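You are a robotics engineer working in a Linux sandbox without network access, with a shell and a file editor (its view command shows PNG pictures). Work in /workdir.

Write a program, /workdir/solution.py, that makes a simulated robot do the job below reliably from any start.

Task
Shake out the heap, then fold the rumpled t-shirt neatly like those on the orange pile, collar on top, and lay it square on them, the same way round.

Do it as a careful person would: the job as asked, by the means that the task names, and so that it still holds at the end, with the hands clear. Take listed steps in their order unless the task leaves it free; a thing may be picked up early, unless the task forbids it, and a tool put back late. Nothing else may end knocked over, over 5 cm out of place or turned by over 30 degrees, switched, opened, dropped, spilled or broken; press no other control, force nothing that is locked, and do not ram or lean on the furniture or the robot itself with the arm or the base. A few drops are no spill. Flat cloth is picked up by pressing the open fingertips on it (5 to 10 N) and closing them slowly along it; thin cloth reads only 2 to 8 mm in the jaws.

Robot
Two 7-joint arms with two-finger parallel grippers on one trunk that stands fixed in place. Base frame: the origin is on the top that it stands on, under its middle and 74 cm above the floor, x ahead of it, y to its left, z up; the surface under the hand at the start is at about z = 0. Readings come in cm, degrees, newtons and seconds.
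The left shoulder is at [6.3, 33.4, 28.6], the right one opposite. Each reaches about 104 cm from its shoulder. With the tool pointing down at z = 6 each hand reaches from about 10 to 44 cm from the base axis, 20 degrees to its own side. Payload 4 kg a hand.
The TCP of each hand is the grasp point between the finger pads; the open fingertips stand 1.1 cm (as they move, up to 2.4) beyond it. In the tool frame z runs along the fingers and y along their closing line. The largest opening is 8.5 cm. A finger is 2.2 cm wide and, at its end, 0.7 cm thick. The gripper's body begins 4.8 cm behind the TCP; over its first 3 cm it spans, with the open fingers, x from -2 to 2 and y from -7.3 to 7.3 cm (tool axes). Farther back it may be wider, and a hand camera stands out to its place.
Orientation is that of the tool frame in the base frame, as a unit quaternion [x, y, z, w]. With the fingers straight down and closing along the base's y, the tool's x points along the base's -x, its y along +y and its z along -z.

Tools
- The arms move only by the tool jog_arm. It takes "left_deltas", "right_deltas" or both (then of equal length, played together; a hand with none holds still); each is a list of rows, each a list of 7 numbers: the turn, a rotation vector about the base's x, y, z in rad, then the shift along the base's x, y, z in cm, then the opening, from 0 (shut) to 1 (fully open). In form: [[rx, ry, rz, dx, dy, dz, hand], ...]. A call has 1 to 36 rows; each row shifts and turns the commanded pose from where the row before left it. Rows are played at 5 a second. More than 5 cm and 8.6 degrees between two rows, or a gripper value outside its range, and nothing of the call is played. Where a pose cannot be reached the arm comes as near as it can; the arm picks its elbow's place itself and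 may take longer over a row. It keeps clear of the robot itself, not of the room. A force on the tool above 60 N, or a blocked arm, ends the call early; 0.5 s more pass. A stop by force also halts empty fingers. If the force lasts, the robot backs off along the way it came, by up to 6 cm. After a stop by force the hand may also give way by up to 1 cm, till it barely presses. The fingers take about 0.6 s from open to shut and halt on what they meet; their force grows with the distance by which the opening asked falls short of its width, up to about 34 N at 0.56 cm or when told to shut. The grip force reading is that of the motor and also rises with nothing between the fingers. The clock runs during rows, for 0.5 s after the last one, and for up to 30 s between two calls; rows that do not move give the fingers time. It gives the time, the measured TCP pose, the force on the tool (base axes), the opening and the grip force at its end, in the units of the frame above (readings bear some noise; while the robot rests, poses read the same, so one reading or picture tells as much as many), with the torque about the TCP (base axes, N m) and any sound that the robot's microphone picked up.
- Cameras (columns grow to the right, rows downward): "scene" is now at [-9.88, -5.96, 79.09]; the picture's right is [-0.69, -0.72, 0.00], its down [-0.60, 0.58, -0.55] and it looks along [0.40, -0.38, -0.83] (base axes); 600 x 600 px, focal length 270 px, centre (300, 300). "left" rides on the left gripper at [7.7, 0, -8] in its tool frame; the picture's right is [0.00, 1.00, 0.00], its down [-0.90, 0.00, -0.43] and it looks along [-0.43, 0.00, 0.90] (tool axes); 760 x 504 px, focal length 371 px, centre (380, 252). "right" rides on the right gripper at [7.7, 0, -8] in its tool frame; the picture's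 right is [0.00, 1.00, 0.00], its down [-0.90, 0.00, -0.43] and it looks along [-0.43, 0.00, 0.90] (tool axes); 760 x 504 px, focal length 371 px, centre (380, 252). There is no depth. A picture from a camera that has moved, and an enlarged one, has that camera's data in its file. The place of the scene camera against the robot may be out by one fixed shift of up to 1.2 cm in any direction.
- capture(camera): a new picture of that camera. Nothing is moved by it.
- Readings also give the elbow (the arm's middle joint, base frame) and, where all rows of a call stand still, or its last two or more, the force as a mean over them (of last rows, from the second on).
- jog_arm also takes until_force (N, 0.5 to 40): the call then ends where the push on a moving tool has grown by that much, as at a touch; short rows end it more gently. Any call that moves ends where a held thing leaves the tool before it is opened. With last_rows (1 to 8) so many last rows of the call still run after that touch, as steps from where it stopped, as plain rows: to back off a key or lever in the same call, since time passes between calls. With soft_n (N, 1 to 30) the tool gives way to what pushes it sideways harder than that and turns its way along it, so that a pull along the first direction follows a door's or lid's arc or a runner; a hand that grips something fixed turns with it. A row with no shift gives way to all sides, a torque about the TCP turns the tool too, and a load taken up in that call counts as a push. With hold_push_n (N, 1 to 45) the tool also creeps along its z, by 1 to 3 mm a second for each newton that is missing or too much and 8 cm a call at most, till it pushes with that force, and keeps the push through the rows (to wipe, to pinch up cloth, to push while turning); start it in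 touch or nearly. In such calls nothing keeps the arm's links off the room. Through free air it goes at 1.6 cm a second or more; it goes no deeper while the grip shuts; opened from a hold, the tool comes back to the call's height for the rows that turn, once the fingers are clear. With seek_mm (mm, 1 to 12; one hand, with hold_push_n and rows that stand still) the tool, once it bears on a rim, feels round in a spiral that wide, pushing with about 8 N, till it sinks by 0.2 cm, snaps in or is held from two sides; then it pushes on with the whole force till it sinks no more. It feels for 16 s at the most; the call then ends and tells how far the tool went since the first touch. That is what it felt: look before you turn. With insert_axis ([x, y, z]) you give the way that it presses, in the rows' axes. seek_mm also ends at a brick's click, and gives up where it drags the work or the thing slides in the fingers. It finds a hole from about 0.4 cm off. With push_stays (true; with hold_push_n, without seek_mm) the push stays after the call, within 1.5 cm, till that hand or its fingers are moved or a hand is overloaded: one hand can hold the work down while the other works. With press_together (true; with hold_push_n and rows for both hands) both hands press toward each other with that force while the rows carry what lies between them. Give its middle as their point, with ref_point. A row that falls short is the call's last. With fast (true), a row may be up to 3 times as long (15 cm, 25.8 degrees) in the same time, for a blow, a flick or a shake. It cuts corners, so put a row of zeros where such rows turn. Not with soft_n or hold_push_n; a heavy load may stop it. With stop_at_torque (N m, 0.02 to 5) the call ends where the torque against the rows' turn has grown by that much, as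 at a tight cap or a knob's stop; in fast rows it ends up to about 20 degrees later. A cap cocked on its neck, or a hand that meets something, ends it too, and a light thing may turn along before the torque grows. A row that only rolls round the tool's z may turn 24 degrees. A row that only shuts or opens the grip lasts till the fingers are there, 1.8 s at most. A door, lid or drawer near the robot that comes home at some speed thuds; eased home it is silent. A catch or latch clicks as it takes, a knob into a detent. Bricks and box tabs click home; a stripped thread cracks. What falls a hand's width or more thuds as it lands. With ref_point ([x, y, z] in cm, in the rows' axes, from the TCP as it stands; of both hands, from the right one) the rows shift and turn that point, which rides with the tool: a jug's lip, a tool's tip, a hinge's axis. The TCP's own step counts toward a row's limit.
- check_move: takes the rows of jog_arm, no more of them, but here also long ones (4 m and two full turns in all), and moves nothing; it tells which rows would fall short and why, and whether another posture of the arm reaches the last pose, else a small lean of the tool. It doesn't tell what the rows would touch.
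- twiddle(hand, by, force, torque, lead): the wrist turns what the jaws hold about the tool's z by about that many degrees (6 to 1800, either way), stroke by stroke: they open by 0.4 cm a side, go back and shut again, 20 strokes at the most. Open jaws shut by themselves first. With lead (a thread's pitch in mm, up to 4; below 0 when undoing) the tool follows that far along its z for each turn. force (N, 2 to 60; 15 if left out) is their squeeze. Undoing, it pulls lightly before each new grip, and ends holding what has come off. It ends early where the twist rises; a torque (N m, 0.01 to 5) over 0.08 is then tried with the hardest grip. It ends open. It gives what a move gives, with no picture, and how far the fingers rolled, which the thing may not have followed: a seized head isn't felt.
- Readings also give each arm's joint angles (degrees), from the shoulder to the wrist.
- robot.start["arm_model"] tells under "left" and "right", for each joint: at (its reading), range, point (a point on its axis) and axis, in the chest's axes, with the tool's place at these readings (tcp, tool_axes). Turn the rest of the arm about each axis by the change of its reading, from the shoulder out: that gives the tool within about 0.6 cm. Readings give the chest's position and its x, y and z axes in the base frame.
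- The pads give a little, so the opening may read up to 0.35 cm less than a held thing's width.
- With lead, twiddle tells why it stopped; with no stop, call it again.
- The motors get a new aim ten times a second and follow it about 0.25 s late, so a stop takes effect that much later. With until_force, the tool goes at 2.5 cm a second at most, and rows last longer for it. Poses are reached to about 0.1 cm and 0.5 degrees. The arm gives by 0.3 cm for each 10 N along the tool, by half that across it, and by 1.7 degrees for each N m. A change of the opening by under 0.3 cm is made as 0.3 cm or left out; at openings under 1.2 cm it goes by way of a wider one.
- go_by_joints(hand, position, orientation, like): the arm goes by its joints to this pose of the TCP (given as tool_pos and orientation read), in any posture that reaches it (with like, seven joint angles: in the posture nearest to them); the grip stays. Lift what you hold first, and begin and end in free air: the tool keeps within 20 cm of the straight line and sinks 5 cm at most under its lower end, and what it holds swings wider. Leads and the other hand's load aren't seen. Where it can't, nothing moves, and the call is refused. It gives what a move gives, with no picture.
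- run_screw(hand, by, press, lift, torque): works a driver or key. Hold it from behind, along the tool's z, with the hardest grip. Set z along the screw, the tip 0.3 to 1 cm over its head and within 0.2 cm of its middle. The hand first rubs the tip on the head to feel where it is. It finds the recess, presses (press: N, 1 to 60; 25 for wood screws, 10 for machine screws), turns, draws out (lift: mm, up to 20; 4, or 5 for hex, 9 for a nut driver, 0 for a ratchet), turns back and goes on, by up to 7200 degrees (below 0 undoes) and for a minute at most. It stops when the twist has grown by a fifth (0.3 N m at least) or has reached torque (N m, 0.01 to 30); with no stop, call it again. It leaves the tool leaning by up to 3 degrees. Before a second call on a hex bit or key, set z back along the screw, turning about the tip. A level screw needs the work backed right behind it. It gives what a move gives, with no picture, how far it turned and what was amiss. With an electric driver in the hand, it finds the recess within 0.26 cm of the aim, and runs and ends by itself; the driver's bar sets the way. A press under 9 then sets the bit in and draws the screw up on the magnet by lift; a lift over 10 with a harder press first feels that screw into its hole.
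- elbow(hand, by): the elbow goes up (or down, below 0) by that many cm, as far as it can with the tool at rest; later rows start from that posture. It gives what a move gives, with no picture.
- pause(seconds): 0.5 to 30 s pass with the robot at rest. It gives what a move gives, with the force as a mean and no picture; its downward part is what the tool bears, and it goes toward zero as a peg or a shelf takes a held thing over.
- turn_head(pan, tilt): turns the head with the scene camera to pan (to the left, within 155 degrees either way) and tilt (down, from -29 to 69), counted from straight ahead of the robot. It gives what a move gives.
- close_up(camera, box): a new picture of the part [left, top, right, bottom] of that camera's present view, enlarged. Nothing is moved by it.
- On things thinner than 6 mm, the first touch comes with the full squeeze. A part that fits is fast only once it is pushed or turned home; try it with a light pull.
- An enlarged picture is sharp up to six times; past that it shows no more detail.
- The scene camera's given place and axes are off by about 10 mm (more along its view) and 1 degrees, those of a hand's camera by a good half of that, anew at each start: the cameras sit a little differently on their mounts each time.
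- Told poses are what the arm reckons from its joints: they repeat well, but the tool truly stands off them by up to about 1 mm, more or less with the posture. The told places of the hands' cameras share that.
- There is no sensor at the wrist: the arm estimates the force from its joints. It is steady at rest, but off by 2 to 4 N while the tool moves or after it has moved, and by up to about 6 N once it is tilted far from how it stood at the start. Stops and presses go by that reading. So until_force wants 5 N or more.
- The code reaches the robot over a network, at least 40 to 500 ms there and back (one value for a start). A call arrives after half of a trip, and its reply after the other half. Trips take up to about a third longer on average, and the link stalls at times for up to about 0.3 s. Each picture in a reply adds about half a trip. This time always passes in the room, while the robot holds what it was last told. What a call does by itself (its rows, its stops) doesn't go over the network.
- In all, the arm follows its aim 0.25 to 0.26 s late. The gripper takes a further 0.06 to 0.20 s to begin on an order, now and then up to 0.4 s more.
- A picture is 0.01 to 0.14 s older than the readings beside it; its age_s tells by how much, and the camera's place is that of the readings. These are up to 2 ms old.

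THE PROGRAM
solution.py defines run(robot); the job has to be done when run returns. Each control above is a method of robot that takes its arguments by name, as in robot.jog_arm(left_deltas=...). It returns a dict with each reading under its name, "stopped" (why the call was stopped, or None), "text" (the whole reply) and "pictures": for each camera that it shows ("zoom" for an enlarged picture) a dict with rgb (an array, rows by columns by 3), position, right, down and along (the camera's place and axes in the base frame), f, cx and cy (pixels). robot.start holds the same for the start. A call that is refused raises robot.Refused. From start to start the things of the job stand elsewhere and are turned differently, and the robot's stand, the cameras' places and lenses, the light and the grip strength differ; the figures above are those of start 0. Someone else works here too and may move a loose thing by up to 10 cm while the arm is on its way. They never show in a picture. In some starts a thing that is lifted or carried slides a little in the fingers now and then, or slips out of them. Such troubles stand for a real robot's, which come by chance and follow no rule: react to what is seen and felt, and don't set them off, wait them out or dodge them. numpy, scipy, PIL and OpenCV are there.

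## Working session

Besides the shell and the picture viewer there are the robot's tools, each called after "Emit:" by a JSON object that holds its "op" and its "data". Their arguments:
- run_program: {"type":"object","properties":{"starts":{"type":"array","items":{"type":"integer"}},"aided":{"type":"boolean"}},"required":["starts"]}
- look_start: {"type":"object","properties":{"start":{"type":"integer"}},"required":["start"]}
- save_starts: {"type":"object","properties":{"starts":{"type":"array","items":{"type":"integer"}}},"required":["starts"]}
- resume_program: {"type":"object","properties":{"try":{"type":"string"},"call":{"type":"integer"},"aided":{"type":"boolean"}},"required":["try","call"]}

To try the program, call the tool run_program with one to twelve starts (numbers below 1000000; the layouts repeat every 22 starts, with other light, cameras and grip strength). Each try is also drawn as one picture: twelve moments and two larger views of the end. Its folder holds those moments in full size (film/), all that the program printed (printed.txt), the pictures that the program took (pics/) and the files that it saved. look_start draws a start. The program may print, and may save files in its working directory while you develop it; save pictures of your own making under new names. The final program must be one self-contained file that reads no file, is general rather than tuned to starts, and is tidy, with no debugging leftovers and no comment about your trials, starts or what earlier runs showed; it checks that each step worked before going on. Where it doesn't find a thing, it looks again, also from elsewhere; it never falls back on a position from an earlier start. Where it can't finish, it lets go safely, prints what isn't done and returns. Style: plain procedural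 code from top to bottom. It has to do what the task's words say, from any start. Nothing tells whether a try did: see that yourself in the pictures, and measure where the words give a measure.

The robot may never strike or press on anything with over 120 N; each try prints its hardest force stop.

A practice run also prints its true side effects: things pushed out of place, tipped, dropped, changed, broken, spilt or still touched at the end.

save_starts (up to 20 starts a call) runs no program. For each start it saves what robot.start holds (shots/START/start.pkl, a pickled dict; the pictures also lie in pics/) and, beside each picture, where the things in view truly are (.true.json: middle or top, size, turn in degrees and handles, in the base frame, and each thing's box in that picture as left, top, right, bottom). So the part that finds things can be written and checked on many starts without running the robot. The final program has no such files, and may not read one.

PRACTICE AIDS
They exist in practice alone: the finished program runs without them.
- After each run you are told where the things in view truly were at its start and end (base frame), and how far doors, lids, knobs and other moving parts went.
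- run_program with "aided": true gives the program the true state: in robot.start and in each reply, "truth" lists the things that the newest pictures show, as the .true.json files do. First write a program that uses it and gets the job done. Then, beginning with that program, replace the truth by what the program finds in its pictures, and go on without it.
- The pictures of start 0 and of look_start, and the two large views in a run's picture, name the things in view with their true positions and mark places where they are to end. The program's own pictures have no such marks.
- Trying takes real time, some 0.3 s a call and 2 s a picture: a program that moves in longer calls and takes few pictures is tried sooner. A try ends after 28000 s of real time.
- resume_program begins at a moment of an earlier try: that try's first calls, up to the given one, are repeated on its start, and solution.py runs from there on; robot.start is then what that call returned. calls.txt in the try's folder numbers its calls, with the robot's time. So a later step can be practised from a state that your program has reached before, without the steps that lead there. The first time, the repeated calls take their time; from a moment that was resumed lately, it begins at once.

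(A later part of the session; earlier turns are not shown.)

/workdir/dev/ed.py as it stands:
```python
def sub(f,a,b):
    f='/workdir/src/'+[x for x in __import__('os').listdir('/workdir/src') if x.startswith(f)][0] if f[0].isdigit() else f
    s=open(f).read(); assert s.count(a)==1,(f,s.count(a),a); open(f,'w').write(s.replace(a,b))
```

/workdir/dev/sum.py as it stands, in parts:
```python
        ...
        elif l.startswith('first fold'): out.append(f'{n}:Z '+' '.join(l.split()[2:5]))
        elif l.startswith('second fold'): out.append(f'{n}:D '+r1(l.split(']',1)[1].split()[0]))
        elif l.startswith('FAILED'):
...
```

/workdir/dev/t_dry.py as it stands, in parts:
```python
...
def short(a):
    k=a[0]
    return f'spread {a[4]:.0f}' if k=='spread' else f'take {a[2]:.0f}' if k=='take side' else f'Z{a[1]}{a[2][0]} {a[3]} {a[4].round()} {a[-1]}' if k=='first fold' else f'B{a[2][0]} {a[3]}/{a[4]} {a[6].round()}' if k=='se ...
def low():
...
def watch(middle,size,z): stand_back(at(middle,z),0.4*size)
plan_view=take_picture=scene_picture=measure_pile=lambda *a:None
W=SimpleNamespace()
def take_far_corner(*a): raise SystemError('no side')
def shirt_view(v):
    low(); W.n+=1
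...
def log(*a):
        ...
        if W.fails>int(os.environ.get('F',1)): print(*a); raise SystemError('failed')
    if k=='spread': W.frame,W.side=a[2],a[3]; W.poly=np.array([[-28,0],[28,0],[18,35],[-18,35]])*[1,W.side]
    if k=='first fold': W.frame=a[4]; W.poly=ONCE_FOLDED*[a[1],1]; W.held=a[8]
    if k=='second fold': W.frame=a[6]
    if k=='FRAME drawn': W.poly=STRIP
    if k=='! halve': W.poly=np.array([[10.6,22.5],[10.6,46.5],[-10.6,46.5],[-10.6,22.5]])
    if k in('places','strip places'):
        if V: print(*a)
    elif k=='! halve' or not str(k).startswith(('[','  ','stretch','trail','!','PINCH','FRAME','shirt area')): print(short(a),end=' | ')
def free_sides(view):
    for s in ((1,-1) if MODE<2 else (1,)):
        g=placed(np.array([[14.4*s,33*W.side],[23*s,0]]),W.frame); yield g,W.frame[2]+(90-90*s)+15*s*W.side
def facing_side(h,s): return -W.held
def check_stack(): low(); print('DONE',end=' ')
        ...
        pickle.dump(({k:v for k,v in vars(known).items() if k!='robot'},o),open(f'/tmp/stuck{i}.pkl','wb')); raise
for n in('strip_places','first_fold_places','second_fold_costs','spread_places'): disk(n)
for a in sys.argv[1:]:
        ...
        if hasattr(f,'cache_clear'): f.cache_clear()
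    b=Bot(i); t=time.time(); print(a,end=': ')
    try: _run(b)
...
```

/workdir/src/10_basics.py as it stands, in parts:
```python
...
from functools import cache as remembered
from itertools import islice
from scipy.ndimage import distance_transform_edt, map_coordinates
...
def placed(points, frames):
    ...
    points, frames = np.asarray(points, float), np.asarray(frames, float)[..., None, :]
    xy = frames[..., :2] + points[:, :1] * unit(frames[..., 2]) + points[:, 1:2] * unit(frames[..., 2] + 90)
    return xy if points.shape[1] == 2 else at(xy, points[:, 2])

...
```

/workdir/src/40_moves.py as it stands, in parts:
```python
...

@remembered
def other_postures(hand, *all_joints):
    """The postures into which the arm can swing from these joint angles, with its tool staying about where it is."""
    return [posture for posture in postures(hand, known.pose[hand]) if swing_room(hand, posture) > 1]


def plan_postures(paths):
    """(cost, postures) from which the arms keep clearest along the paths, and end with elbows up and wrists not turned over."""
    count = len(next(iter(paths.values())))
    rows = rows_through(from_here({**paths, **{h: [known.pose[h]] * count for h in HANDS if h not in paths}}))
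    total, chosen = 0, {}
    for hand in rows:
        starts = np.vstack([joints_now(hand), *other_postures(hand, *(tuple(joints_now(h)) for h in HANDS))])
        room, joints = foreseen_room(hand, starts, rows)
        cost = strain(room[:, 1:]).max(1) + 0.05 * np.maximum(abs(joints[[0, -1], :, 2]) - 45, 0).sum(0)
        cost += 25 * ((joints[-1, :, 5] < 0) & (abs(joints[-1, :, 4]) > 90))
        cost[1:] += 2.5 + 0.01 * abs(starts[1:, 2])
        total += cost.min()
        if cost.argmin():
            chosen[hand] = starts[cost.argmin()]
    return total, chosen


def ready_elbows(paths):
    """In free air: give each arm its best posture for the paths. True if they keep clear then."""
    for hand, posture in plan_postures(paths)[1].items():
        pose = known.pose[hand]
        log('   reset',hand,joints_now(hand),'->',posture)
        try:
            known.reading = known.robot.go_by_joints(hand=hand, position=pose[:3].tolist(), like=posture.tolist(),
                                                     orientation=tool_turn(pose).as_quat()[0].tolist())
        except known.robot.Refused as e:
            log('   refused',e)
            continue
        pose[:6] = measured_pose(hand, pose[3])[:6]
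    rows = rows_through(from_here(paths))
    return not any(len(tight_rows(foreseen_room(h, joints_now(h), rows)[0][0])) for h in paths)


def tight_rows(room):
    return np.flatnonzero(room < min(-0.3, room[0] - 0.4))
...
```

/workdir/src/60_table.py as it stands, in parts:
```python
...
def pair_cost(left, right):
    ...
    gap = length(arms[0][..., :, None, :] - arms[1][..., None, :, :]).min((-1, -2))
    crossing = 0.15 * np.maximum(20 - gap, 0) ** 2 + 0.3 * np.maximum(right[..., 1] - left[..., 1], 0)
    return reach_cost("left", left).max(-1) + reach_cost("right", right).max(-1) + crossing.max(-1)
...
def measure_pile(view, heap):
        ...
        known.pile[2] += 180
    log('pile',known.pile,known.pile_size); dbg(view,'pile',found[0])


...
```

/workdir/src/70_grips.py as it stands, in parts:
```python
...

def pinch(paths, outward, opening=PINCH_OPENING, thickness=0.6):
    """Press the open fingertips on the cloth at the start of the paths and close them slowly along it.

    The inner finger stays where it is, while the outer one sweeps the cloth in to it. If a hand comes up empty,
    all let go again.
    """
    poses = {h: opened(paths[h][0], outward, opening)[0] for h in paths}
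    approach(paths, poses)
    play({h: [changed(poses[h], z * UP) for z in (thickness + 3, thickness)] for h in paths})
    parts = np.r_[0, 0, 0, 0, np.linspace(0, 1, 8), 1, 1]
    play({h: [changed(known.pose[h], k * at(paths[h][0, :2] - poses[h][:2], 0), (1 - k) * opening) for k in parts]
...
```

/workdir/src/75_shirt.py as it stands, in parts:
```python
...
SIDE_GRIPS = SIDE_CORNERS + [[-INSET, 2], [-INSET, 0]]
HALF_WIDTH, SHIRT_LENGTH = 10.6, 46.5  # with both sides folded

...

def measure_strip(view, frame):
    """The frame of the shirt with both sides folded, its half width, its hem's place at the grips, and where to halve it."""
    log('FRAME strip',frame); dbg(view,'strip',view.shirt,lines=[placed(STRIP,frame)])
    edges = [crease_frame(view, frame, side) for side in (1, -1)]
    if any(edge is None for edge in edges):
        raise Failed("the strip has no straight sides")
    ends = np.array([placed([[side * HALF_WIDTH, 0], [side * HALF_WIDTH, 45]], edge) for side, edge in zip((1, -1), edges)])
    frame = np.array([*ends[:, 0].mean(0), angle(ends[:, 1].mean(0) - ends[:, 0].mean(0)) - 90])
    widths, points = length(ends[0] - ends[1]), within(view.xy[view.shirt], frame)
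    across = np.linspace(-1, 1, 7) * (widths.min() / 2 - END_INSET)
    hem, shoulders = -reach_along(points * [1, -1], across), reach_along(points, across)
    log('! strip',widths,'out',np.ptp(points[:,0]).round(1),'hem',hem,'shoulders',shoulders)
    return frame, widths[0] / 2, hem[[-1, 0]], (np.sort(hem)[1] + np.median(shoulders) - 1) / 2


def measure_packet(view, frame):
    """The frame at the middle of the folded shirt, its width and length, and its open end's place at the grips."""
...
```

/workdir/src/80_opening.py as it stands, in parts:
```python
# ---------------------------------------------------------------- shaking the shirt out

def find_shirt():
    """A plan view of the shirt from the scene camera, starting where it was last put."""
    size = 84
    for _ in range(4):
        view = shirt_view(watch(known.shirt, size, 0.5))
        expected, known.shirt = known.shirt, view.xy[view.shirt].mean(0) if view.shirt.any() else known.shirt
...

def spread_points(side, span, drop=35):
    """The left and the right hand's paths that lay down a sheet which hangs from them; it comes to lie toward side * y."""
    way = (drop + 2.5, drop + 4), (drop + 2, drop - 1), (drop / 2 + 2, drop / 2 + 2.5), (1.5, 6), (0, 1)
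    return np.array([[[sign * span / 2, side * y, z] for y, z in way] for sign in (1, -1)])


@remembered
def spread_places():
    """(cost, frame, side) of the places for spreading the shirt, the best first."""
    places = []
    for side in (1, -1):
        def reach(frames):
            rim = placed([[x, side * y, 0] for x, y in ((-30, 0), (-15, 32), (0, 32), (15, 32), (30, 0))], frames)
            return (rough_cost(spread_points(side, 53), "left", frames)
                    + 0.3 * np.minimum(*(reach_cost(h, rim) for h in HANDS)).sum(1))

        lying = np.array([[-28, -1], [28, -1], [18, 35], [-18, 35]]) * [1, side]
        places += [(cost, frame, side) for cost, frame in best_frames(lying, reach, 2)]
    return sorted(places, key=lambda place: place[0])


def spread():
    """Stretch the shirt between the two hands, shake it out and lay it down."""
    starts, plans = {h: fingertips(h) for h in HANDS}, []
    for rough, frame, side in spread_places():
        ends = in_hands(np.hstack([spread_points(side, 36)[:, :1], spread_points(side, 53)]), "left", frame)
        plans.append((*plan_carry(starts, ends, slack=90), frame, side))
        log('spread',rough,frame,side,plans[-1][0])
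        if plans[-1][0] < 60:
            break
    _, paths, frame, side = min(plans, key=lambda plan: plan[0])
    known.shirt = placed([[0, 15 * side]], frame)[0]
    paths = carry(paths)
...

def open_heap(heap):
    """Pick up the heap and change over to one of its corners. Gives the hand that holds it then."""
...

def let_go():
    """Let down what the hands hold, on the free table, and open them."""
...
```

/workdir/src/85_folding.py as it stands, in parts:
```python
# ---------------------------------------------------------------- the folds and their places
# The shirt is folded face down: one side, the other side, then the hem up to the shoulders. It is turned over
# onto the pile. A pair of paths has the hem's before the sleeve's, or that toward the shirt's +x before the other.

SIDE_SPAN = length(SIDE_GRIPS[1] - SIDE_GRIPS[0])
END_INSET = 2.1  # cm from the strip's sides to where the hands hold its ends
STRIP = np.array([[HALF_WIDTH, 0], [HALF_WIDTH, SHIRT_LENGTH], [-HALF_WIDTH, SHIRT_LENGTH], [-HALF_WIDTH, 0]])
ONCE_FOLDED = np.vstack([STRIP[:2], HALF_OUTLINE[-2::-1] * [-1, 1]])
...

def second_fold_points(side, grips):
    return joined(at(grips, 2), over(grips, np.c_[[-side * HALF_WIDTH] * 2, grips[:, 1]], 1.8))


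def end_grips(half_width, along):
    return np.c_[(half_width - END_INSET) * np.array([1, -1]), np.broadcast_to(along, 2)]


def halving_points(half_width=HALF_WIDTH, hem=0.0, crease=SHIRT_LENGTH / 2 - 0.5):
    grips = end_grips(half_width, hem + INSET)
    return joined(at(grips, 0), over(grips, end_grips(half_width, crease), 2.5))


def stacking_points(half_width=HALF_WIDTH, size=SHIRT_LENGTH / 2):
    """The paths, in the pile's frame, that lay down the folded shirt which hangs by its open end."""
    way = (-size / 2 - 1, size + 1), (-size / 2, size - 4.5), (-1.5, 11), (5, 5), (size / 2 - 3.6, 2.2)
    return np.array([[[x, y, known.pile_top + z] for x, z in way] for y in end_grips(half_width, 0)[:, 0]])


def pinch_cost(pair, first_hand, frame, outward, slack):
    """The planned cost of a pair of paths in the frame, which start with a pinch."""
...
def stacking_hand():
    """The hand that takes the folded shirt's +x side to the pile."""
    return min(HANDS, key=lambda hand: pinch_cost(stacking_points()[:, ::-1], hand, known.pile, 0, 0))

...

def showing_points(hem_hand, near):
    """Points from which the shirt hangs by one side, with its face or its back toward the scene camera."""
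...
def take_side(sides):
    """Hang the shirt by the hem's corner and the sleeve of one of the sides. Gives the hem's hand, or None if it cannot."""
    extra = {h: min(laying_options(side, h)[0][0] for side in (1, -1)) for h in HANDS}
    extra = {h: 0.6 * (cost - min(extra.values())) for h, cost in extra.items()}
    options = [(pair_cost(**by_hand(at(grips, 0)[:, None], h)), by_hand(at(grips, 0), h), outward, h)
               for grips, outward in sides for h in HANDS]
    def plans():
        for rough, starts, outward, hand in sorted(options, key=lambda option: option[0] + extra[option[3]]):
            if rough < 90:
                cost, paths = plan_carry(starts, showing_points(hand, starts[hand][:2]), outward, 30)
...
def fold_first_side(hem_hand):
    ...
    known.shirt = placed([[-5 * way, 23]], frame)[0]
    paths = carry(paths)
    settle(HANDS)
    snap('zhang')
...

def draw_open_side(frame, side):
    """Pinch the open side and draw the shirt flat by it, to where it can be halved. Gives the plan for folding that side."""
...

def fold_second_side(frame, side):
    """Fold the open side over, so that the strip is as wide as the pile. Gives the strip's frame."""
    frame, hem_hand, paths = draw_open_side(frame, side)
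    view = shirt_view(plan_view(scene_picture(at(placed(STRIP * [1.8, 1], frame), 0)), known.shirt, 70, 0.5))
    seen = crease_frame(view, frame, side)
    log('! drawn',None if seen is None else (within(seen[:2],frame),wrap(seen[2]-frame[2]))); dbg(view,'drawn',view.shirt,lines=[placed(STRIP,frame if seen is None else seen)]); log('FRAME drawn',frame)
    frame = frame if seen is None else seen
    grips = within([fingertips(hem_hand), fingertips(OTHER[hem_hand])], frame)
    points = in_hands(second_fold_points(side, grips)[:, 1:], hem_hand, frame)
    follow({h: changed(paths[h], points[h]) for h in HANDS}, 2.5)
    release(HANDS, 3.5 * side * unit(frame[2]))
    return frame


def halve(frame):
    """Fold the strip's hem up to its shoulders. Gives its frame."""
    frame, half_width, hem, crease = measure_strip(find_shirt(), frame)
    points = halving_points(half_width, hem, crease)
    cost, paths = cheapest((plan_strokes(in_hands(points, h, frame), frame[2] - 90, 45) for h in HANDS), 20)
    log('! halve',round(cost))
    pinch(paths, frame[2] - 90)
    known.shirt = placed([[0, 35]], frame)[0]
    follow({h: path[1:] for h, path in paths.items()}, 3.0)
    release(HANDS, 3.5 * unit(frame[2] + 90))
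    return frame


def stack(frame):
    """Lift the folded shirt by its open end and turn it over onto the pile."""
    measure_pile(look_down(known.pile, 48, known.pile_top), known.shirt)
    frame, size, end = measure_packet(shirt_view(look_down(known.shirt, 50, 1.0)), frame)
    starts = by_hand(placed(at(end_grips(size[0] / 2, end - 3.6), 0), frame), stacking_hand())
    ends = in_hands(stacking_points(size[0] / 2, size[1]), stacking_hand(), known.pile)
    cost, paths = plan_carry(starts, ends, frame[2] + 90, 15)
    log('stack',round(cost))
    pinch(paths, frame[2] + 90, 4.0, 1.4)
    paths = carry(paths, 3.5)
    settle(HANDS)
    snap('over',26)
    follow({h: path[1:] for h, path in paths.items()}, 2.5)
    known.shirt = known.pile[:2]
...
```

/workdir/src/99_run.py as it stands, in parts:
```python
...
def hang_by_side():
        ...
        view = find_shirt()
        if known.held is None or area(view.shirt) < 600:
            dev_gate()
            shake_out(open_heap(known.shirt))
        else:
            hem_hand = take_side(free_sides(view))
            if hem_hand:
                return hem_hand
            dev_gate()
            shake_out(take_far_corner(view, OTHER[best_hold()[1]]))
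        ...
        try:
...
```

```bash
cd /workdir; mkdir -p dev/v15; cp src/*.py dev/v15/; cat > /tmp/e.py <<'E'
exec(open('/workdir/dev/ed.py').read())
import re
def cut(f,a,b,new=''):
    f='/workdir/src/'+[x for x in __import__('os').listdir('/workdir/src') if x.startswith(f)][0]
    s=open(f).read(); i=s.index(a); j=s.index(b,i) if b else len(s); open(f,'w').write(s[:i]+new+s[j:])
# ---- table
sub('60',"0.3 * np.maximum(right[..., 1] - left[..., 1], 0)","0.2 * np.maximum(right[..., 1] - left[..., 1] + 2, 0) ** 2")
sub('60',"    log('pile',known.pile,known.pile_size); dbg(view,'pile',found[0])\n",'''    known.pile_face = face(view.pic, known.pile, 18, view.z)
    log('pile',known.pile,known.pile_size); dbg(view,'pile',found[0])


def face(pic, frame, size, z):
    """How orange the picture is on a square round the frame's origin, in the frame's axes."""
    grid = square((0, 0), size)
    return cv2.GaussianBlur(sample(redness(pic["rgb"]), project(pic, at(placed(grid, frame), z))), (0, 0), 0.4 / PIXEL)


def find_face(pic, z):
    """(likeness, frame) of the folded shirt near the pile's place that looks most like the pile's top one."""
    matches = []
    for turn in range(-30, 31):
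        frame = known.pile + [0, 0, turn]
        likeness = cv2.matchTemplate(face(pic, frame, 42, z), known.pile_face, cv2.TM_CCOEFF_NORMED)
        _, best, _, cell = cv2.minMaxLoc(likeness)
        matches.append((best, np.array([*placed([PIXEL * np.array(cell) - 12], frame)[0], frame[2]])))
    return max(matches, key=lambda match: match[0])
''')
sub('10','''    xy = frames[..., :2] + points[:, :1] * unit(frames[..., 2]) + points[:, 1:2] * unit(frames[..., 2] + 90)
    return xy if points.shape[1] == 2 else at(xy, points[:, 2])''','''    xy = frames[..., :2] + points[..., :1] * unit(frames[..., 2]) + points[..., 1:2] * unit(frames[..., 2] + 90)
    return xy if points.shape[-1] == 2 else at(xy, points[..., 2])''')
# ---- grips
sub('70','''def pinch(paths, outward, opening=PINCH_OPENING, thickness=0.6):
    """Press the open fingertips on the cloth at the start of the paths and close them slowly along it.

    The inner finger stays where it is, while the outer one sweeps the cloth in to it. If a hand comes up empty,
    all let go again.
    """
    poses = {h: opened(paths[h][0], outward, opening)[0] for h in paths}
    approach(paths, poses)
    play({h: [changed(poses[h], z * UP) for z in (thickness + 3, thickness)] for h in paths})
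''','''def pinch(paths, outward, opening=PINCH_OPENING, thickness=0.1):
    """Press the open fingertips on the cloth at the start of the paths and close them slowly along it.

    The inner finger stays where it is. The outer one, lower by the pressed cloth's thickness, sweeps the cloth in
    to it. If a hand comes up empty, all let go again.
    """
    tipped = np.r_[0, 0, 0, 0, -np.degrees(thickness / opening) * unit(outward), 0]
    paths = {h: np.vstack([path[0] + tipped, path[1:]]) for h, path in paths.items()}
    for path in paths.values():
        path[0, :3] = hand_point(path[0])[0] + path[0, :3] - hand_point(path[0] - tipped)[0]
    poses = {h: opened(paths[h][0], outward, opening)[0] for h in paths}
    approach(paths, poses)
    play({h: [changed(poses[h], (z + thickness) * UP) for z in (3.5, 0.5)] for h in paths})
''')
# ---- shirt
cut('75','def measure_strip',None,'''def measure_strip(view, frame):
    """The frame of the shirt with both sides folded (its hem at y = 0), its length, and the grips at its shoulders."""
    log('FRAME strip',frame); dbg(view,'strip',view.shirt,lines=[placed(STRIP,frame)])
    edges = [crease_frame(view, frame, side) for side in (1, -1)]
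    if any(edge is None for edge in edges):
        raise Failed("the strip has no straight sides")
    ends = np.array([placed([[side * HALF_WIDTH, 0], [side * HALF_WIDTH, 45]], edge) for side, edge in zip((1, -1), edges)])
    frame = np.array([*ends[:, 0].mean(0), angle(ends[:, 1].mean(0) - ends[:, 0].mean(0)) - 90])
    widths, points = length(ends[0] - ends[1]), within(view.xy[view.shirt], frame)
    hem = -np.median(reach_along(points * [1, -1], np.arange(-6, 7, 2)))
    points, frame[:2] = points - [0, hem], placed([[0, hem]], frame)[0]
    xs = (widths[1] / 2 - END_INSET) * np.array([1, -1])
    size, shoulders = points[:, 1].max(), reach_along(points, xs)
    log('! strip',widths,'out',np.array([points[:,0].max(),points[:,0].min()]),'len',round(size,1),'shoulders',shoulders)
    return frame, size, np.c_[xs, shoulders - INSET]
''')
sub('75',"HALF_WIDTH, SHIRT_LENGTH = 10.6, 46.5  # with both sides folded","HALF_WIDTH, SHIRT_LENGTH = 10.6, 47.0  # with both sides folded\nEND_INSET = 2.0  # cm from the folded sides to where the hands hold the shoulders")
# ---- opening
cut('80','def spread_points','def spread():','''def spread_points(side, span, drop=35):
    """The left and the right hand's paths that lay down a sheet which hangs from them; it comes to lie toward side * y."""
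    way = (drop + 2.5, drop + 4), (drop + 2, drop - 1), (drop / 2 + 2, drop / 2 + 2.5), (1.5, 6), (0, 1)
    return np.array([[[sign * span / 2, side * y, z] for y, z in way] for sign in (1, -1)])


@remembered
def spread_places():
    """(cost, frame, side, hem's hand) of the places for spreading the shirt and taking it by its free side, the best first."""
    places = []
    for side, hand in product((1, -1), HANDS):
        sheet, grips = SHEET * [SIGNS[hand], side], SHEET_GRIPS * [SIGNS[hand], side]
        laying, taking = spread_points(side, 53)[:, [1, 2, 4]], joined(at(grips, 0), at(grips, 15))

        def taking_costs(frames):
            return [rough_cost(taking, h, frames) + hold_cost(h) for h in HANDS]

        def reach(frames):
            cramped = np.maximum(7 - pile_distance(placed(grips, frames)), 0) ** 2
            return rough_cost(laying, "left", frames) + np.minimum(*taking_costs(frames)) + cramped.sum(-1)

        for cost, frame in best_frames(sheet, reach, 3):
            taker, outward = HANDS[np.argmin(taking_costs(frame))], angle(np.array([SIGNS[hand], side]) * [31, 18])
            cost += pinch_cost(taking, taker, frame, outward, 30) - rough_cost(taking, taker, frame)
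            cost += pinch_cost(laying[:, ::-1], "left", frame, 90 - 90 * SIGNS[hand], 90) - rough_cost(laying, "left", frame)
            places.append((cost, frame, side, hand))
    places = sorted(places, key=lambda place: place[0])
    log('places spread',[(round(c),f.round().tolist(),s,h) for c,f,s,h in places[:5]])
    return places[:3]


''')
sub('80',"for rough, frame, side in spread_places():","for rough, frame, side, _ in spread_places():")
sub('80','''        plans.append((*plan_carry(starts, ends, slack=90), frame, side))
        log('spread',rough,frame,side,plans[-1][0])
        if plans[-1][0] < 60:
            break
''','''        cost, paths = plan_carry(starts, ends, slack=90)
        plans.append((cost + rough, paths, frame, side))
        log('spread',rough,frame,side,cost)
        if cost < 60:
            break
''')
sub('80',"spread_points(side, 36)","spread_points(side, 39)")
sub('80',"    paths = carry(paths)\n    wider","    ready_elbows(paths)\n    paths = carry(paths)\n    wider")
cut('80','def open_heap','def let_go','''def loosen(heap):
    """Pick up the heap, shake it and lay it down at length."""
    hand = take_heap(heap)
    trail(hand, 42, 4, 28)
    known.held = fingertips(hand)[None, :2]
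    release([hand])


''')
sub('80',"# ---------------------------------------------------------------- shaking the shirt out\n",'''# ---------------------------------------------------------------- shaking the shirt out
# Spread between a corner of its hem (at +x) and the far sleeve, the shirt lies as a sheet that is folded once.

SHEET = np.array([[29, -1], [15, 21], [19, 27], [10, 33], [-14, 24], [-23, 13], [-28, -1]])
SHEET_GRIPS = np.array([[24.5, 0], [8, 29]])  # at the hem's corner and the sleeve of its free side

''')
sub('10',"from itertools import islice","from itertools import islice, product")
# ---- folding
cut('85','# The shirt is folded face down','SIDE_SPAN','''# The shirt is folded face down: one side, then the other. That strip is hung by its shoulders and folded in half
# onto the pile. A pair of paths has the hem's before the sleeve's, or that toward the shirt's +x before the other.

''')
sub('85',"END_INSET = 2.1  # cm from the strip's sides to where the hands hold its ends\n","SHOULDER_GRIPS = np.array([[HALF_WIDTH - END_INSET, 42.5], [END_INSET - HALF_WIDTH, 42.5]])\n")
cut('85','def second_fold_points','def pinch_cost','''def second_fold_points(side, grips):
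    return joined(at(grips, 0), over(grips, np.c_[[-side * (HALF_WIDTH + 0.4)] * 2, grips[:, 1]], 1.8))


def stacking_points(grips=SHOULDER_GRIPS, size=SHIRT_LENGTH):
    """The paths, in the pile's frame, that lay the hem of the hanging strip on the pile, and the upper half over it."""
    half, pair = known.pile_size[0] / 2 + 0.4, []
    hem = size - 3 * half - 1.1
    for x, y in grips:
        upper = 2 * half - (size - y) - 1
        way = [(hem + 1.5, y + 4), (hem + 1.5, y + 1), (hem - 2.5, y - 3), (-half - 0.5, y - hem - half + 0.5)]
        way += [(1 - half + upper * out, 1 + upper * up) for out, up in ((0.38, 0.88), (0.76, 0.6), (0.95, 0.25), (1, 0.05))]
        pair.append([[along, x * 1.04, known.pile_top + z] for along, z in way])
    return np.array(pair)


''')
cut('85','@remembered\ndef strip_places','def showing_points','''@remembered
def first_fold_places(side, hem_hand, next_hand=None):
    """(cost, frame) of the best places for the first fold, and for all that follows or for next_hand to take the other hem."""
    steps = [(first_fold_points(side)[:, [-1, 5, 3, 1]], hem_hand, 0, 0)]
    if next_hand:
        steps += [(joined(at(open_grips(side), 0), at(open_grips(side), 5)), next_hand, 90 + 90 * side, 30)]
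    else:
        steps += [(second_fold_points(side, open_grips(side))[:, [0, 2, -1]], hem_hand, 90 + 90 * side, 30),
                  (joined(at(SHOULDER_GRIPS, 0), at(SHOULDER_GRIPS, 10)), stacking_hand(), 90, 15)]

    def reach(frames):
        cramped = np.maximum(5 - table_room(placed(SIDE_CORNERS * [-side, 1], frames)), 0) ** 2
        return sum(rough_cost(pair, hand, frames) for pair, hand, *_ in steps) + cramped.sum(-1)

    places = [(cost + sum(pinch_cost(pair, hand, frame, *how) - rough_cost(pair, hand, frame) for pair, hand, *how in steps), frame)
              for cost, frame in best_frames(ONCE_FOLDED * [side, 1], reach, 6 if next_hand else 10, 4, 4)]
    places = sorted(places, key=lambda place: place[0])[:3]
    log('places',side,hem_hand,next_hand,[(round(c),f.round().tolist()) for c,f in places])
    return places


def laying_options(side, hem_hand):
    """(cost, frame, way, whether folding goes on from there) for laying down the shirt that hangs by that side.

    Where the room does not let the folding go on, it is laid so that its other side can be taken.
    """
    best = {(s, h): first_fold_places(s, h)[0][0] for s in (1, -1) for h in HANDS}
    next_hand = min(best, key=best.get)[1]
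    changing = 25 + min(best[-side, next_hand], min(best.values()) + 80)
    options = [(cost, frame, side, True) for cost, frame in first_fold_places(side, hem_hand)]
    if options[0][0] > changing + 30:
        options += [(cost + changing, frame, way, False) for way in (1, -1)
                    for cost, frame in first_fold_places(way, hem_hand, next_hand)]
    return sorted(options, key=lambda option: option[0])[:3]


def hold_cost(hem_hand):
    """What it adds to the cost of folding, if the hem is taken in this hand rather than in the other one."""
    costs = {h: np.mean([laying_options(side, h)[0][0] for side in (1, -1)]) for h in HANDS}
    return 0.6 * (costs[hem_hand] - min(costs.values()))


''')
cut('85','    extra = {h: min(laying','    options = [(pair_cost',"    extra = {h: hold_cost(h) for h in HANDS}\n")
sub('85',"if rough < 90:","if rough < 130:")
cut('85','def draw_open_side',None,'''def fold_second_side(frame, side):
    """Fold the open side over, so that the strip is as wide as the pile. Gives the strip's frame."""
    frame, grips = open_side(find_shirt(), frame, side)
    points, outward = second_fold_points(side, grips), frame[2] + 90 + 90 * side
    hands = sorted(HANDS, key=lambda hand: rough_cost(points, hand, frame))
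    cost, paths = cheapest((plan_strokes(in_hands(points, hand, frame), outward, 30) for hand in hands), 40)
    log('second fold',side,round(cost),frame,grips.tolist())
    pinch(paths, outward)
    known.shirt = placed([[0, 23]], frame)[0]
    follow({h: path[1:] for h, path in paths.items()}, 2.5)
    release(HANDS, 3.5 * side * unit(frame[2]))
    return frame


def find_pile_again():
    """Look whether the pile has been moved."""
    likeness, frame = find_face(look_down(known.pile, 44, known.pile_top).pic, known.pile_top)
    log('! pile',round(likeness,2),within(frame[:2],known.pile),frame[2]-known.pile[2])
    if likeness < 0.7:
        raise Failed("the pile's top does not lie free")
    known.pile = frame


def stack(frame):
    """Lift the strip by its shoulders and fold it in half onto the pile."""
    frame, size, grips = measure_strip(find_shirt(), frame)
    find_pile_again()
    hang_and_stack(frame, size, grips, 0)


def hang_and_stack(frame, size, grips, z):
    starts = by_hand(placed(at(grips, z), frame), stacking_hand())
    cost, paths = plan_carry(starts, in_hands(stacking_points(grips, size), stacking_hand(), known.pile), frame[2] + 90, 15)
    log('stack',round(cost))
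    pinch(paths, frame[2] + 90, thickness=0.3)
    paths = carry(paths, 4.0)
    settle(HANDS)
    snap('over',30)
    follow({h: path[1:4] for h, path in paths.items()}, 3.0)
    snap('half',22)
    follow({h: path[4:] for h, path in paths.items()}, 3.0)
    known.shirt = known.pile[:2]
    snap('down',22)
    release(HANDS, 3.5 * unit(known.pile[2]))


def check_stack():
    v=look_down(known.pile[:2],44,known.pile_top+1.2); dbg(v,'endclose',lines=[placed(np.array([[1,1],[1,-1],[-1,-1],[-1,1]])*known.pile_size/2,known.pile)])
    log('FRAME endclose',known.pile)
    likeness,f=find_face(v.pic,v.z); log('! done',round(likeness,2),within(f[:2],known.pile),f[2]-known.pile[2]); log('TRUTH',DEV.truth)


''')
sub('85',"pinch_cost(stacking_points()[:, ::-1], hand, known.pile, 0, 0)","pinch_cost(stacking_points()[:, [-1, 3, 1]], hand, known.pile, 0, 0)")
sub('99','''        if known.held is None or area(view.shirt) < 600:
            dev_gate()
            shake_out(open_heap(known.shirt))
''','''        if known.held is None:
            dev_gate()
            loosen(known.shirt)
''')
sub('99',"OTHER[best_hold()[1]]","OTHER[spread_places()[0][3]]")
sub('99','''    frame = retried(halve, frame)
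''','')
sub('99','''    for side in (1, -1):
        for hand in HANDS:
            laying_options(side, hand)
    spread_places()
''','')
sub('99',"            hem_hand = take_side(free_sides(view))\n","            hem_hand = area(view.shirt) > 700 and take_side(free_sides(view))\n")
E
python /tmp/e.py && grep -h "shirt area" runs/015_start*/log.txt | awk '{printf "%d ",$3}'; rm /tmp/cache/*; cat > dev/t_pl.py <<'E'
# t_pl.py LAYOUTS: table maps with the cached places
exec(open('/workdir/dev/t_map.py').read().split("\nif __name__")[0])
import os
def disk(name):
    f0=globals()[name].__wrapped__
    def f(*a):
        p=f'/tmp/cache/{I}_{name}_{"_".join(map(str,a))}.pkl'
        if not os.path.exists(p): pickle.dump(f0(*a),open(p,'wb'))
        return pickle.load(open(p,'rb'))
    globals()[name]=f
for n in('first_fold_places','spread_places'): disk(n)
ims=[]
for I in map(int,sys.argv[2:]):
    for f in list(globals().values()):
        if hasattr(f,'cache_clear'): f.cache_clear()
    t=time.time(); setup(I); known.pile_size=np.array([23,21.])
    if abs(wrap(known.pile[2]-known.room[0]))>90: known.pile[2]+=180
    im=canvas(); draw(im,placed([[0,0],[12,0]],known.pile),(0,0,0))
    c,f,side,h=spread_places()[0]; draw(im,placed(SHEET*[SIGNS[h],side],f),(0,255,255))
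    o={(s,h):laying_options(s,h)[0] for s in(1,-1) for h in HANDS}
    k=min(o,key=lambda k:o[k][0]); draw(im,placed(ONCE_FOLDED*[k[0],1],o[k][1]))
    print(I,' '.join(f"{s}{h[0]}:{v[0]:.0f}{'' if v[3] else '*'}" for (s,h),v in o.items()),'spread',[(round(c),f.round().tolist(),s,h[0]) for c,f,s,h in spread_places()[:2]],round(time.time()-t))
    ims.append(im)
mont(ims,sys.argv[1],3,520,sys.argv[2:])
E
(python dev/t_pl.py /tmp/m1.png 0 1 2 3 5 6 & python dev/t_pl.py /tmp/m2.png 7 8 9 13 17 20; wait); python -c "
import cv2,numpy as np; cv2.imwrite('view/m.png',np.vstack([cv2.imread('/tmp/m1.png'),cv2.imread('/tmp/m2.png')]))"
```

```text
356 1176 1187 1347 962 374 896 1206 1070 1065 388 883 1245 1077 808 808 808 808 379 849 1185 1051 1052 1266 922 383 901 1155 1033 1081 412 1045 423 1309 1281 936 376 972 1151 1152 385 360 1007 1246 1158 372 955 1168 1132 802 801 801 801 392 879 1247 1342 1121 185 1028 1285 1480 1025 396 969 1047 1217 0 1l:163 1r:68 -1l:182* -1r:52 spread [(24, [16.0, -6.0, 100.0], -1, 'l'), (29, [17.0, -13.0, 110.0], -1, 'l')] 9
1 1l:72 1r:91 -1l:47 -1r:87 spread [(25, [45.0, -1.0, 70.0], 1, 'l'), (33, [52.0, 0.0, 40.0], 1, 'r')] 10
2 1l:106 1r:150 -1l:89 -1r:193* spread [(35, [45.0, 1.0, 70.0], 1, 'l'), (43, [49.0, 5.0, 70.0], 1, 'l')] 11
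3 1l:87 1r:75 -1l:53 -1r:136 spread [(31, [47.0, 3.0, 70.0], 1, 'l'), (37, [52.0, 0.0, 40.0], 1, 'r')] 12
5 1l:51 1r:62 -1l:41 -1r:65 spread [(19, [55.0, 4.0, 50.0], 1, 'r'), (21, [54.0, 6.0, 40.0], 1, 'r')] 9
6 1l:104 1r:89 -1l:50 -1r:154 spread [(32, [45.0, 1.0, 70.0], 1, 'l'), (33, [49.0, 5.0, 70.0], 1, 'l')] 8
7 1l:129 1r:135 -1l:97 -1r:196 spread [(47, [52.0, 4.0, 40.0], 1, 'r'), (52, [56.0, 8.0, 40.0], 1, 'r')] 14
8 1l:160 1r:70 -1l:123 -1r:53 spread [(17, [21.0, -11.0, 120.0], -1, 'r'), (22, [19.0, -15.0, 110.0], -1, 'l')] 10
9 1l:112 1r:189 -1l:70 -1r:123 spread [(36, [45.0, 3.0, 70.0], 1, 'l'), (46, [46.0, 12.0, 80.0], 1, 'l')] 14
13 1l:115 1r:64 -1l:66 -1r:76 spread [(12, [54.0, 2.0, 40.0], 1, 'r'), (19, [43.0, 0.0, 30.0], 1, 'r')] 9
17 1l:90 1r:127* -1l:58 -1r:136 spread [(32, [45.0, 1.0, 70.0], 1, 'l'), (42, [48.0, 10.0, 80.0], 1, 'l')] 11
20 1l:103 1r:61 -1l:56 -1r:80 spread [(12, [55.0, 6.0, 50.0], 1, 'r'), (13, [52.0, 2.0, 40.0], 1, 'r')] 7
```

View /workdir/view/m.png

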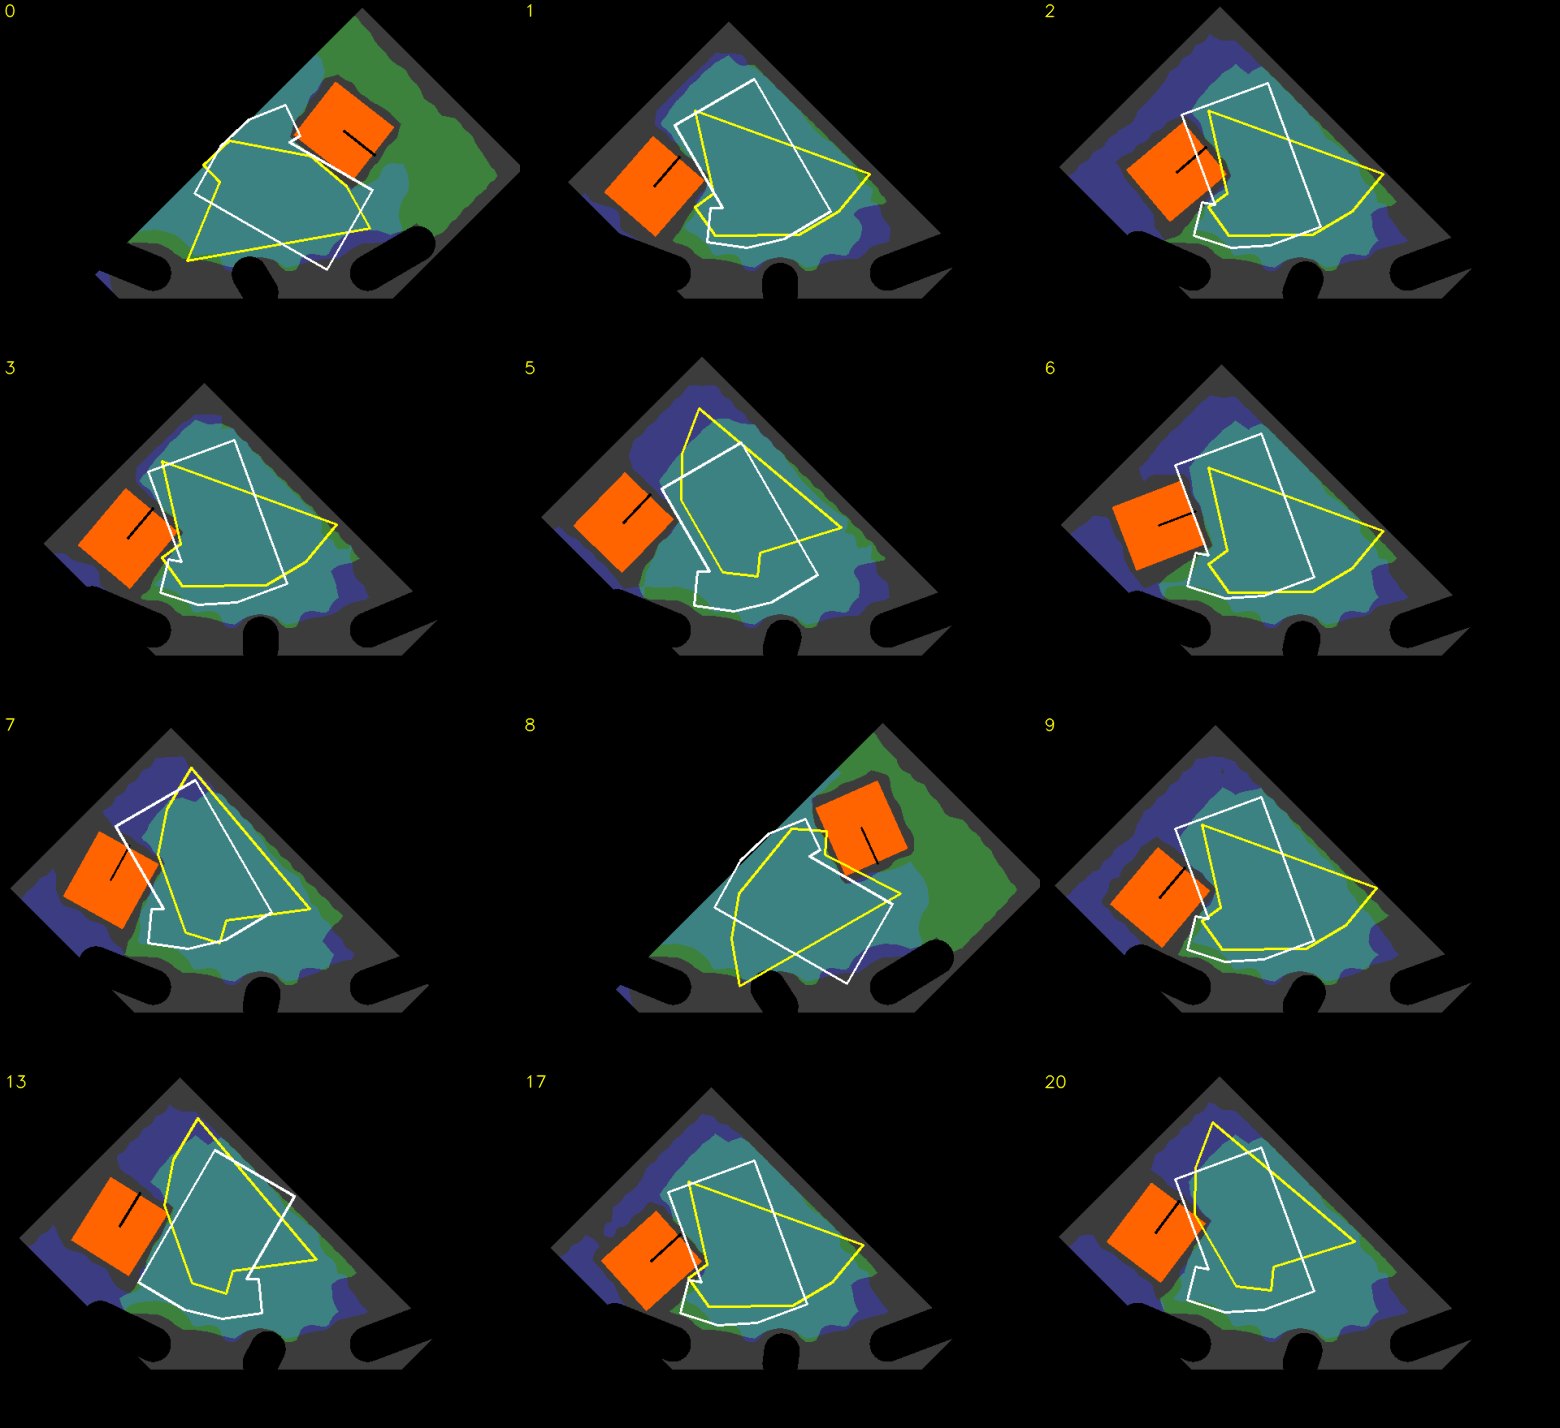

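```bash
cd /workdir; cat > dev/e7.py <<'E'
WALL,GATE=4900,2750
def dev_gate():
    if _time.time()-DEV.t0>GATE: raise OutOfTime()
def packet_way(ys,size):
    h=known.pile_size[0]/2+0.4; L=size-3.3
    way=(h+1,L+4),(h+1,L+1.2),(h-1.5,L-2.5),(h-0.57*L,0.52*L),(h-0.86*L,5),(h-L,2.0)
    return np.array([[[x,y,known.pile_top+z] for x,z in way] for y in ys])
def move_packet(starts,ends,outward,onward,thick,turn=None):
    cost,paths=plan_carry(starts,ends,outward,15,turn); log('! move',round(cost))
    pinch(paths,outward,3.8,thick); paths=carry(paths,3.5); settle(list(paths)); snap('over',26)
    follow({h:p[1:] for h,p in paths.items()},2.5); snap('down',22); release(list(paths),onward*unit(known.pile[2]))
def halved(frame,size,grips,mode):
    crease=size-24.0
    g=grips if mode=='S' else np.c_[grips[:,0],[INSET]*2]; out=frame[2]+(90 if mode=='S' else -90)
    points=joined(at(g,0),over(g,np.c_[g[:,0]*0.98,[crease]*2],2.5))
    cost,paths=cheapest((plan_strokes(in_hands(points,h,frame),out,15) for h in HANDS),20); log('! halve',mode,round(cost))
    pinch(paths,out,thickness=0.3); follow({h:p[1:] for h,p in paths.items()},3.0); release(HANDS,-3.5*unit(out))
    known.shirt=placed([[0,12 if mode=='S' else 35]],frame)[0]
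    view=shirt_view(look_down(known.shirt,50,1.0)); p=within(view.xy[view.shirt],frame)
    log('FRAME packet',np.r_[placed([[0,-23 if mode=='S' else 0]],frame)[0],frame[2]]); dbg(view,'packet',view.shirt)
    s=1 if mode in'SO' else -1; xs=grips[:,0]; end=s*reach_along(p*[1,s],xs); log('! packet',np.ptp(p,axis=0),end)
    starts=by_hand(placed(at(np.c_[xs,end-s*3.5],0),frame),stacking_hand()); L=np.ptp(p[:,1])
    if mode=='O':
        way=(-L/2-1,L+1),(-L/2,L-4.5),(-1.5,11),(5,5),(L/2-4.8,2.2); ends=np.array([[[x,y,known.pile_top+z] for x,z in way] for y in xs])
    else: ends=packet_way(xs,L)
    move_packet(starts,in_hands(ends,stacking_hand(),known.pile),frame[2]+90*s,3.5 if mode=='O' else -3.0,0.55)
def on_pile():
    c=within(np.array(DEV.shirt['corners']),known.pile); return c.min(0),c.max(0)
def again(mode):
    lo,hi=on_pile(); log('! again',mode,lo,hi); z=known.pile_top; mid=(lo[1]+hi[1])/2; ys=np.array([8.3,-8.3])
    if mode=='T':
        starts=by_hand(placed(at(np.c_[[min(hi[0],13)-4.5]*2,mid+ys],z+0.3),known.pile),stacking_hand())
        cost,paths=plan_carry(starts,in_hands(stacking_points(),stacking_hand(),known.pile),known.pile[2],15); log('stack',round(cost))
        pinch(paths,known.pile[2],thickness=0.3); paths=carry(paths,4.0); settle(HANDS); snap('over',30)
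        follow({h:p[1:] for h,p in paths.items()},3.0); snap('down',22); release(HANDS,3.5*unit(known.pile[2])); return
    if mode=='1': ys=ys[:1]*0
    hand=stacking_hand() if mode=='2' else min(HANDS,key=lambda h:length(known.shoulder[h][:2]-known.pile[:2]))
    starts=by_hand(placed(at(np.c_[0*ys+lo[0]+3.5,mid+ys],z),known.pile),hand)
    move_packet(starts,in_hands(packet_way(ys,23.8),hand,known.pile),known.pile[2]+180,-3.0,0.4,0.0)
def stack(frame):
    frame,size,grips=measure_strip(find_shirt(),frame); find_pile_again()
    mode=CHAIN[0]; log('! mode',mode)
    hang_and_stack(frame,size,grips,0) if mode=='T' else halved(frame,size,grips,mode)
    for mode in CHAIN[1:]:
        check_stack()
        try: again(mode)
        except Failed as why: log('! again failed',why); release([h for h in HANDS if not known.pose[h][6]])
_run=run
def run(robot):
    global CHAIN
    CHAIN=VARIANT.get(start_no()%22,'T2T'); log('! chain',CHAIN)
    try: _run(Logged(robot))
    except OutOfTime: log('! out of wall time')
    except Exception: log(_tb.format_exc()); print(_tb.format_exc()[-300:])
VARIANT={1:'T1T',2:'T2T',3:'T1T',5:'T2T',7:'T2T',9:'T1T',17:'T2T',20:'T1T',0:'S1T',8:'VT',14:'OT',18:'T2T'}
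E
python - <<'E'
exec(open('/workdir/dev/ed.py').read())
D='/workdir/dev/t_dry.py'
sub(D,"f'B{a[2][0]} {a[3]}/{a[4]} {a[6].round()}'","f'B {a[2]}'")
sub(D,"W.poly=np.array([[-28,0],[28,0],[18,35],[-18,35]])*[1,W.side]","W.hem=SIGNS[spread_places()[0][3]]*(1 if MODE<2 else -1); W.poly=SHEET*[W.hem,W.side]")
sub(D,"    if k=='second fold': W.frame=a[6]\n    if k=='FRAME drawn': W.poly=STRIP\n","    if k=='second fold': W.poly=STRIP\n")
sub(D,"if k=='! halve': W.poly=np.array([[10.6,22.5],[10.6,46.5],[-10.6,46.5],[-10.6,22.5]])","if k=='! halve': W.poly=np.array([[10.6,22.5],[10.6,46.5],[-10.6,46.5],[-10.6,22.5]])-[0,23*(a[1]=='S')]")
sub(D,"if k in('places','strip places'):","if k in('places','places spread'):")
sub(D,"elif k=='! halve' or","elif k in('! halve','! move','! again failed') or")
sub(D,'''    for s in ((1,-1) if MODE<2 else (1,)):
        g=placed(np.array([[14.4*s,33*W.side],[23*s,0]]),W.frame); yield g,W.frame[2]+(90-90*s)+15*s*W.side
''','''    yield placed(SHEET_GRIPS*[W.hem,W.side],W.frame),W.frame[2]+angle(np.array([31*W.hem,18*W.side]))
def find_face(pic,z): return 1,known.pile
def on_pile(): return np.array([-12,-10.5]),np.array([12,10.5])
''')
sub(D,"def take_far_corner(*a): raise SystemError('no side')\n",'''def take_far_corner(view,hand):
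    if W.n>3: raise SystemError('no side')
    take_corner(hand,view,known.shirt+[10,0]); return hand
''')
sub(D,"plan_view=take_picture=scene_picture=measure_pile=lambda *a:None","take_picture=scene_picture=measure_pile=lambda *a:None\nplan_view=lambda *a:SimpleNamespace(pic=None)")
sub(D,"for n in('strip_places','first_fold_places','second_fold_costs','spread_places'): disk(n)","for n in('first_fold_places','spread_places'): disk(n)")
sub(D,"    b=Bot(i);","    CHAIN=VARIANT.get(i,'T'); b=Bot(i);")
sub('/workdir/dev/sum.py',"elif l.startswith('second fold'): out.append(f'{n}:D '+r1(l.split(']',1)[1].split()[0]))","elif l.startswith('second fold'): out.append(f'{n}:B '+l.split()[3])")
E
bash dev/mk.sh dev/e7.py; (python dev/t_dry.py 1.0 2.1 3.0 5.1 0.0 8.1 > /tmp/o1 & python dev/t_dry.py 7.0 9.1 17.0 20.1 14.0 18.1 >/tmp/o2; wait); cat /tmp/o1 /tmp/o2
```

```text
built
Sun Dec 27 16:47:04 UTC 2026
1.0: spread 63 | spread 28 | take 62 | Z-1r 198 [ 53. -11.  50.] True | Starting over: an arm would come too near something.
    EXC NameError: name '_sys' is not defined. Did you mean: 'sys'? [('<module>', 77), ('run', 1807)]
cpu 13.7 sim 98.2 resets 2
2.1: Starting over: an arm would come too near something.
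    EXC NameError: name '_sys' is not defined. Did you mean: 'sys'? [('<module>', 77), ('run', 1807)]
cpu 4.9 sim 22.4 resets 0
3.0: spread 194 | spread 25 | take 66 | Z-1r 159 [ 50. -13.  40.] True | B 39 | stack 155 | LOW 0.1 right [15. 17.  3.] | DONE ! move 3 | DONE stack 51 | ! again failed no clear way for the hands | DONE cpu 19.1 sim 165.4 resets 2
5.1: spread 20 | take 21 | Z1r 82 [62.  5. 60.] True | B 8 | stack 48 | DONE ! move 908 | ! again failed no clear way for the hands | DONE stack 40 | LOW 0.1 right [39. 35. 15.] | DONE cpu 17.0 sim 171.8 resets 5
0.0: spread 29 | take 24 | Z-1r 74 [ 16. -26. 330.] True | B 6 | ! halve S 12 | ! move 15 | DONE ! move 3 | DONE stack 24 | DONE cpu 17.8 sim 191.1 resets 0
8.1: spread 29 | LOW -1.5 left [ 38. -57.   3.] | SHORT 1.7 | take 23 | Z1r 251 [ 58. -50.  20.] True | B 10 | ! halve V 1597 | Trying again: no clear way for the hands.
    EXC NameError: name '_sys' is not defined. Did you mean: 'sys'? [('run', 1803), ('fold_and_stack', 1792), ('retried', 1764)]
cpu 13.4 sim 132.1 resets 3
7.0: spread 25 | LOW 0.2 right [10.  9. 32.] | take 45 | Z-1r 218 [48. -7. 40.] True | B 43 | stack 77 | Starting over: an arm would come too near something.
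    EXC NameError: name '_sys' is not defined. Did you mean: 'sys'? [('<module>', 77), ('run', 1807)]
cpu 17.1 sim 144.0 resets 3
9.1: Starting over: an arm would come too near something.
    EXC NameError: name '_sys' is not defined. Did you mean: 'sys'? [('<module>', 77), ('run', 1807)]
cpu 4.5 sim 24.3 resets 0
17.0: spread 167 | spread 59 | LOW -0.5 right [ 41. -17.   9.] | take 16 | Z-1l 88 [ 60.  21. 120.] True | B 10 | stack 59 | DONE ! move 680 | ! again failed no clear way for the hands | DONE stack 29 | LOW -0.0 right [34. 21. 15.] | DONE cpu 16.7 sim 169.8 resets 5
20.1: spread 21 | take 11 | Z1r 105 [61.  2. 50.] True | B 9 | stack 71 | LOW 0.2 right [21. 25.  6.] | DONE ! move 0 | DONE stack 34 | ! again failed no clear way for the hands | DONE cpu 15.2 sim 162.2 resets 4
14.0: spread 18 | take 59 | Z-1l 294 [  5.  -1. 270.] True | B 21 | ! halve O 363 | Trying again: no clear way for the hands.
    EXC NameError: name '_sys' is not defined. Did you mean: 'sys'? [('run', 1803), ('fold_and_stack', 1792), ('retried', 1764)]
cpu 21.5 sim 124.7 resets 3
18.1: spread 29 | take 23 | Z1r 89 [ 16. -22. 300.] True | B 8 | stack 25 | DONE ! move 7 | DONE stack 20 | DONE cpu 24.1 sim 188.7 resets 5
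```

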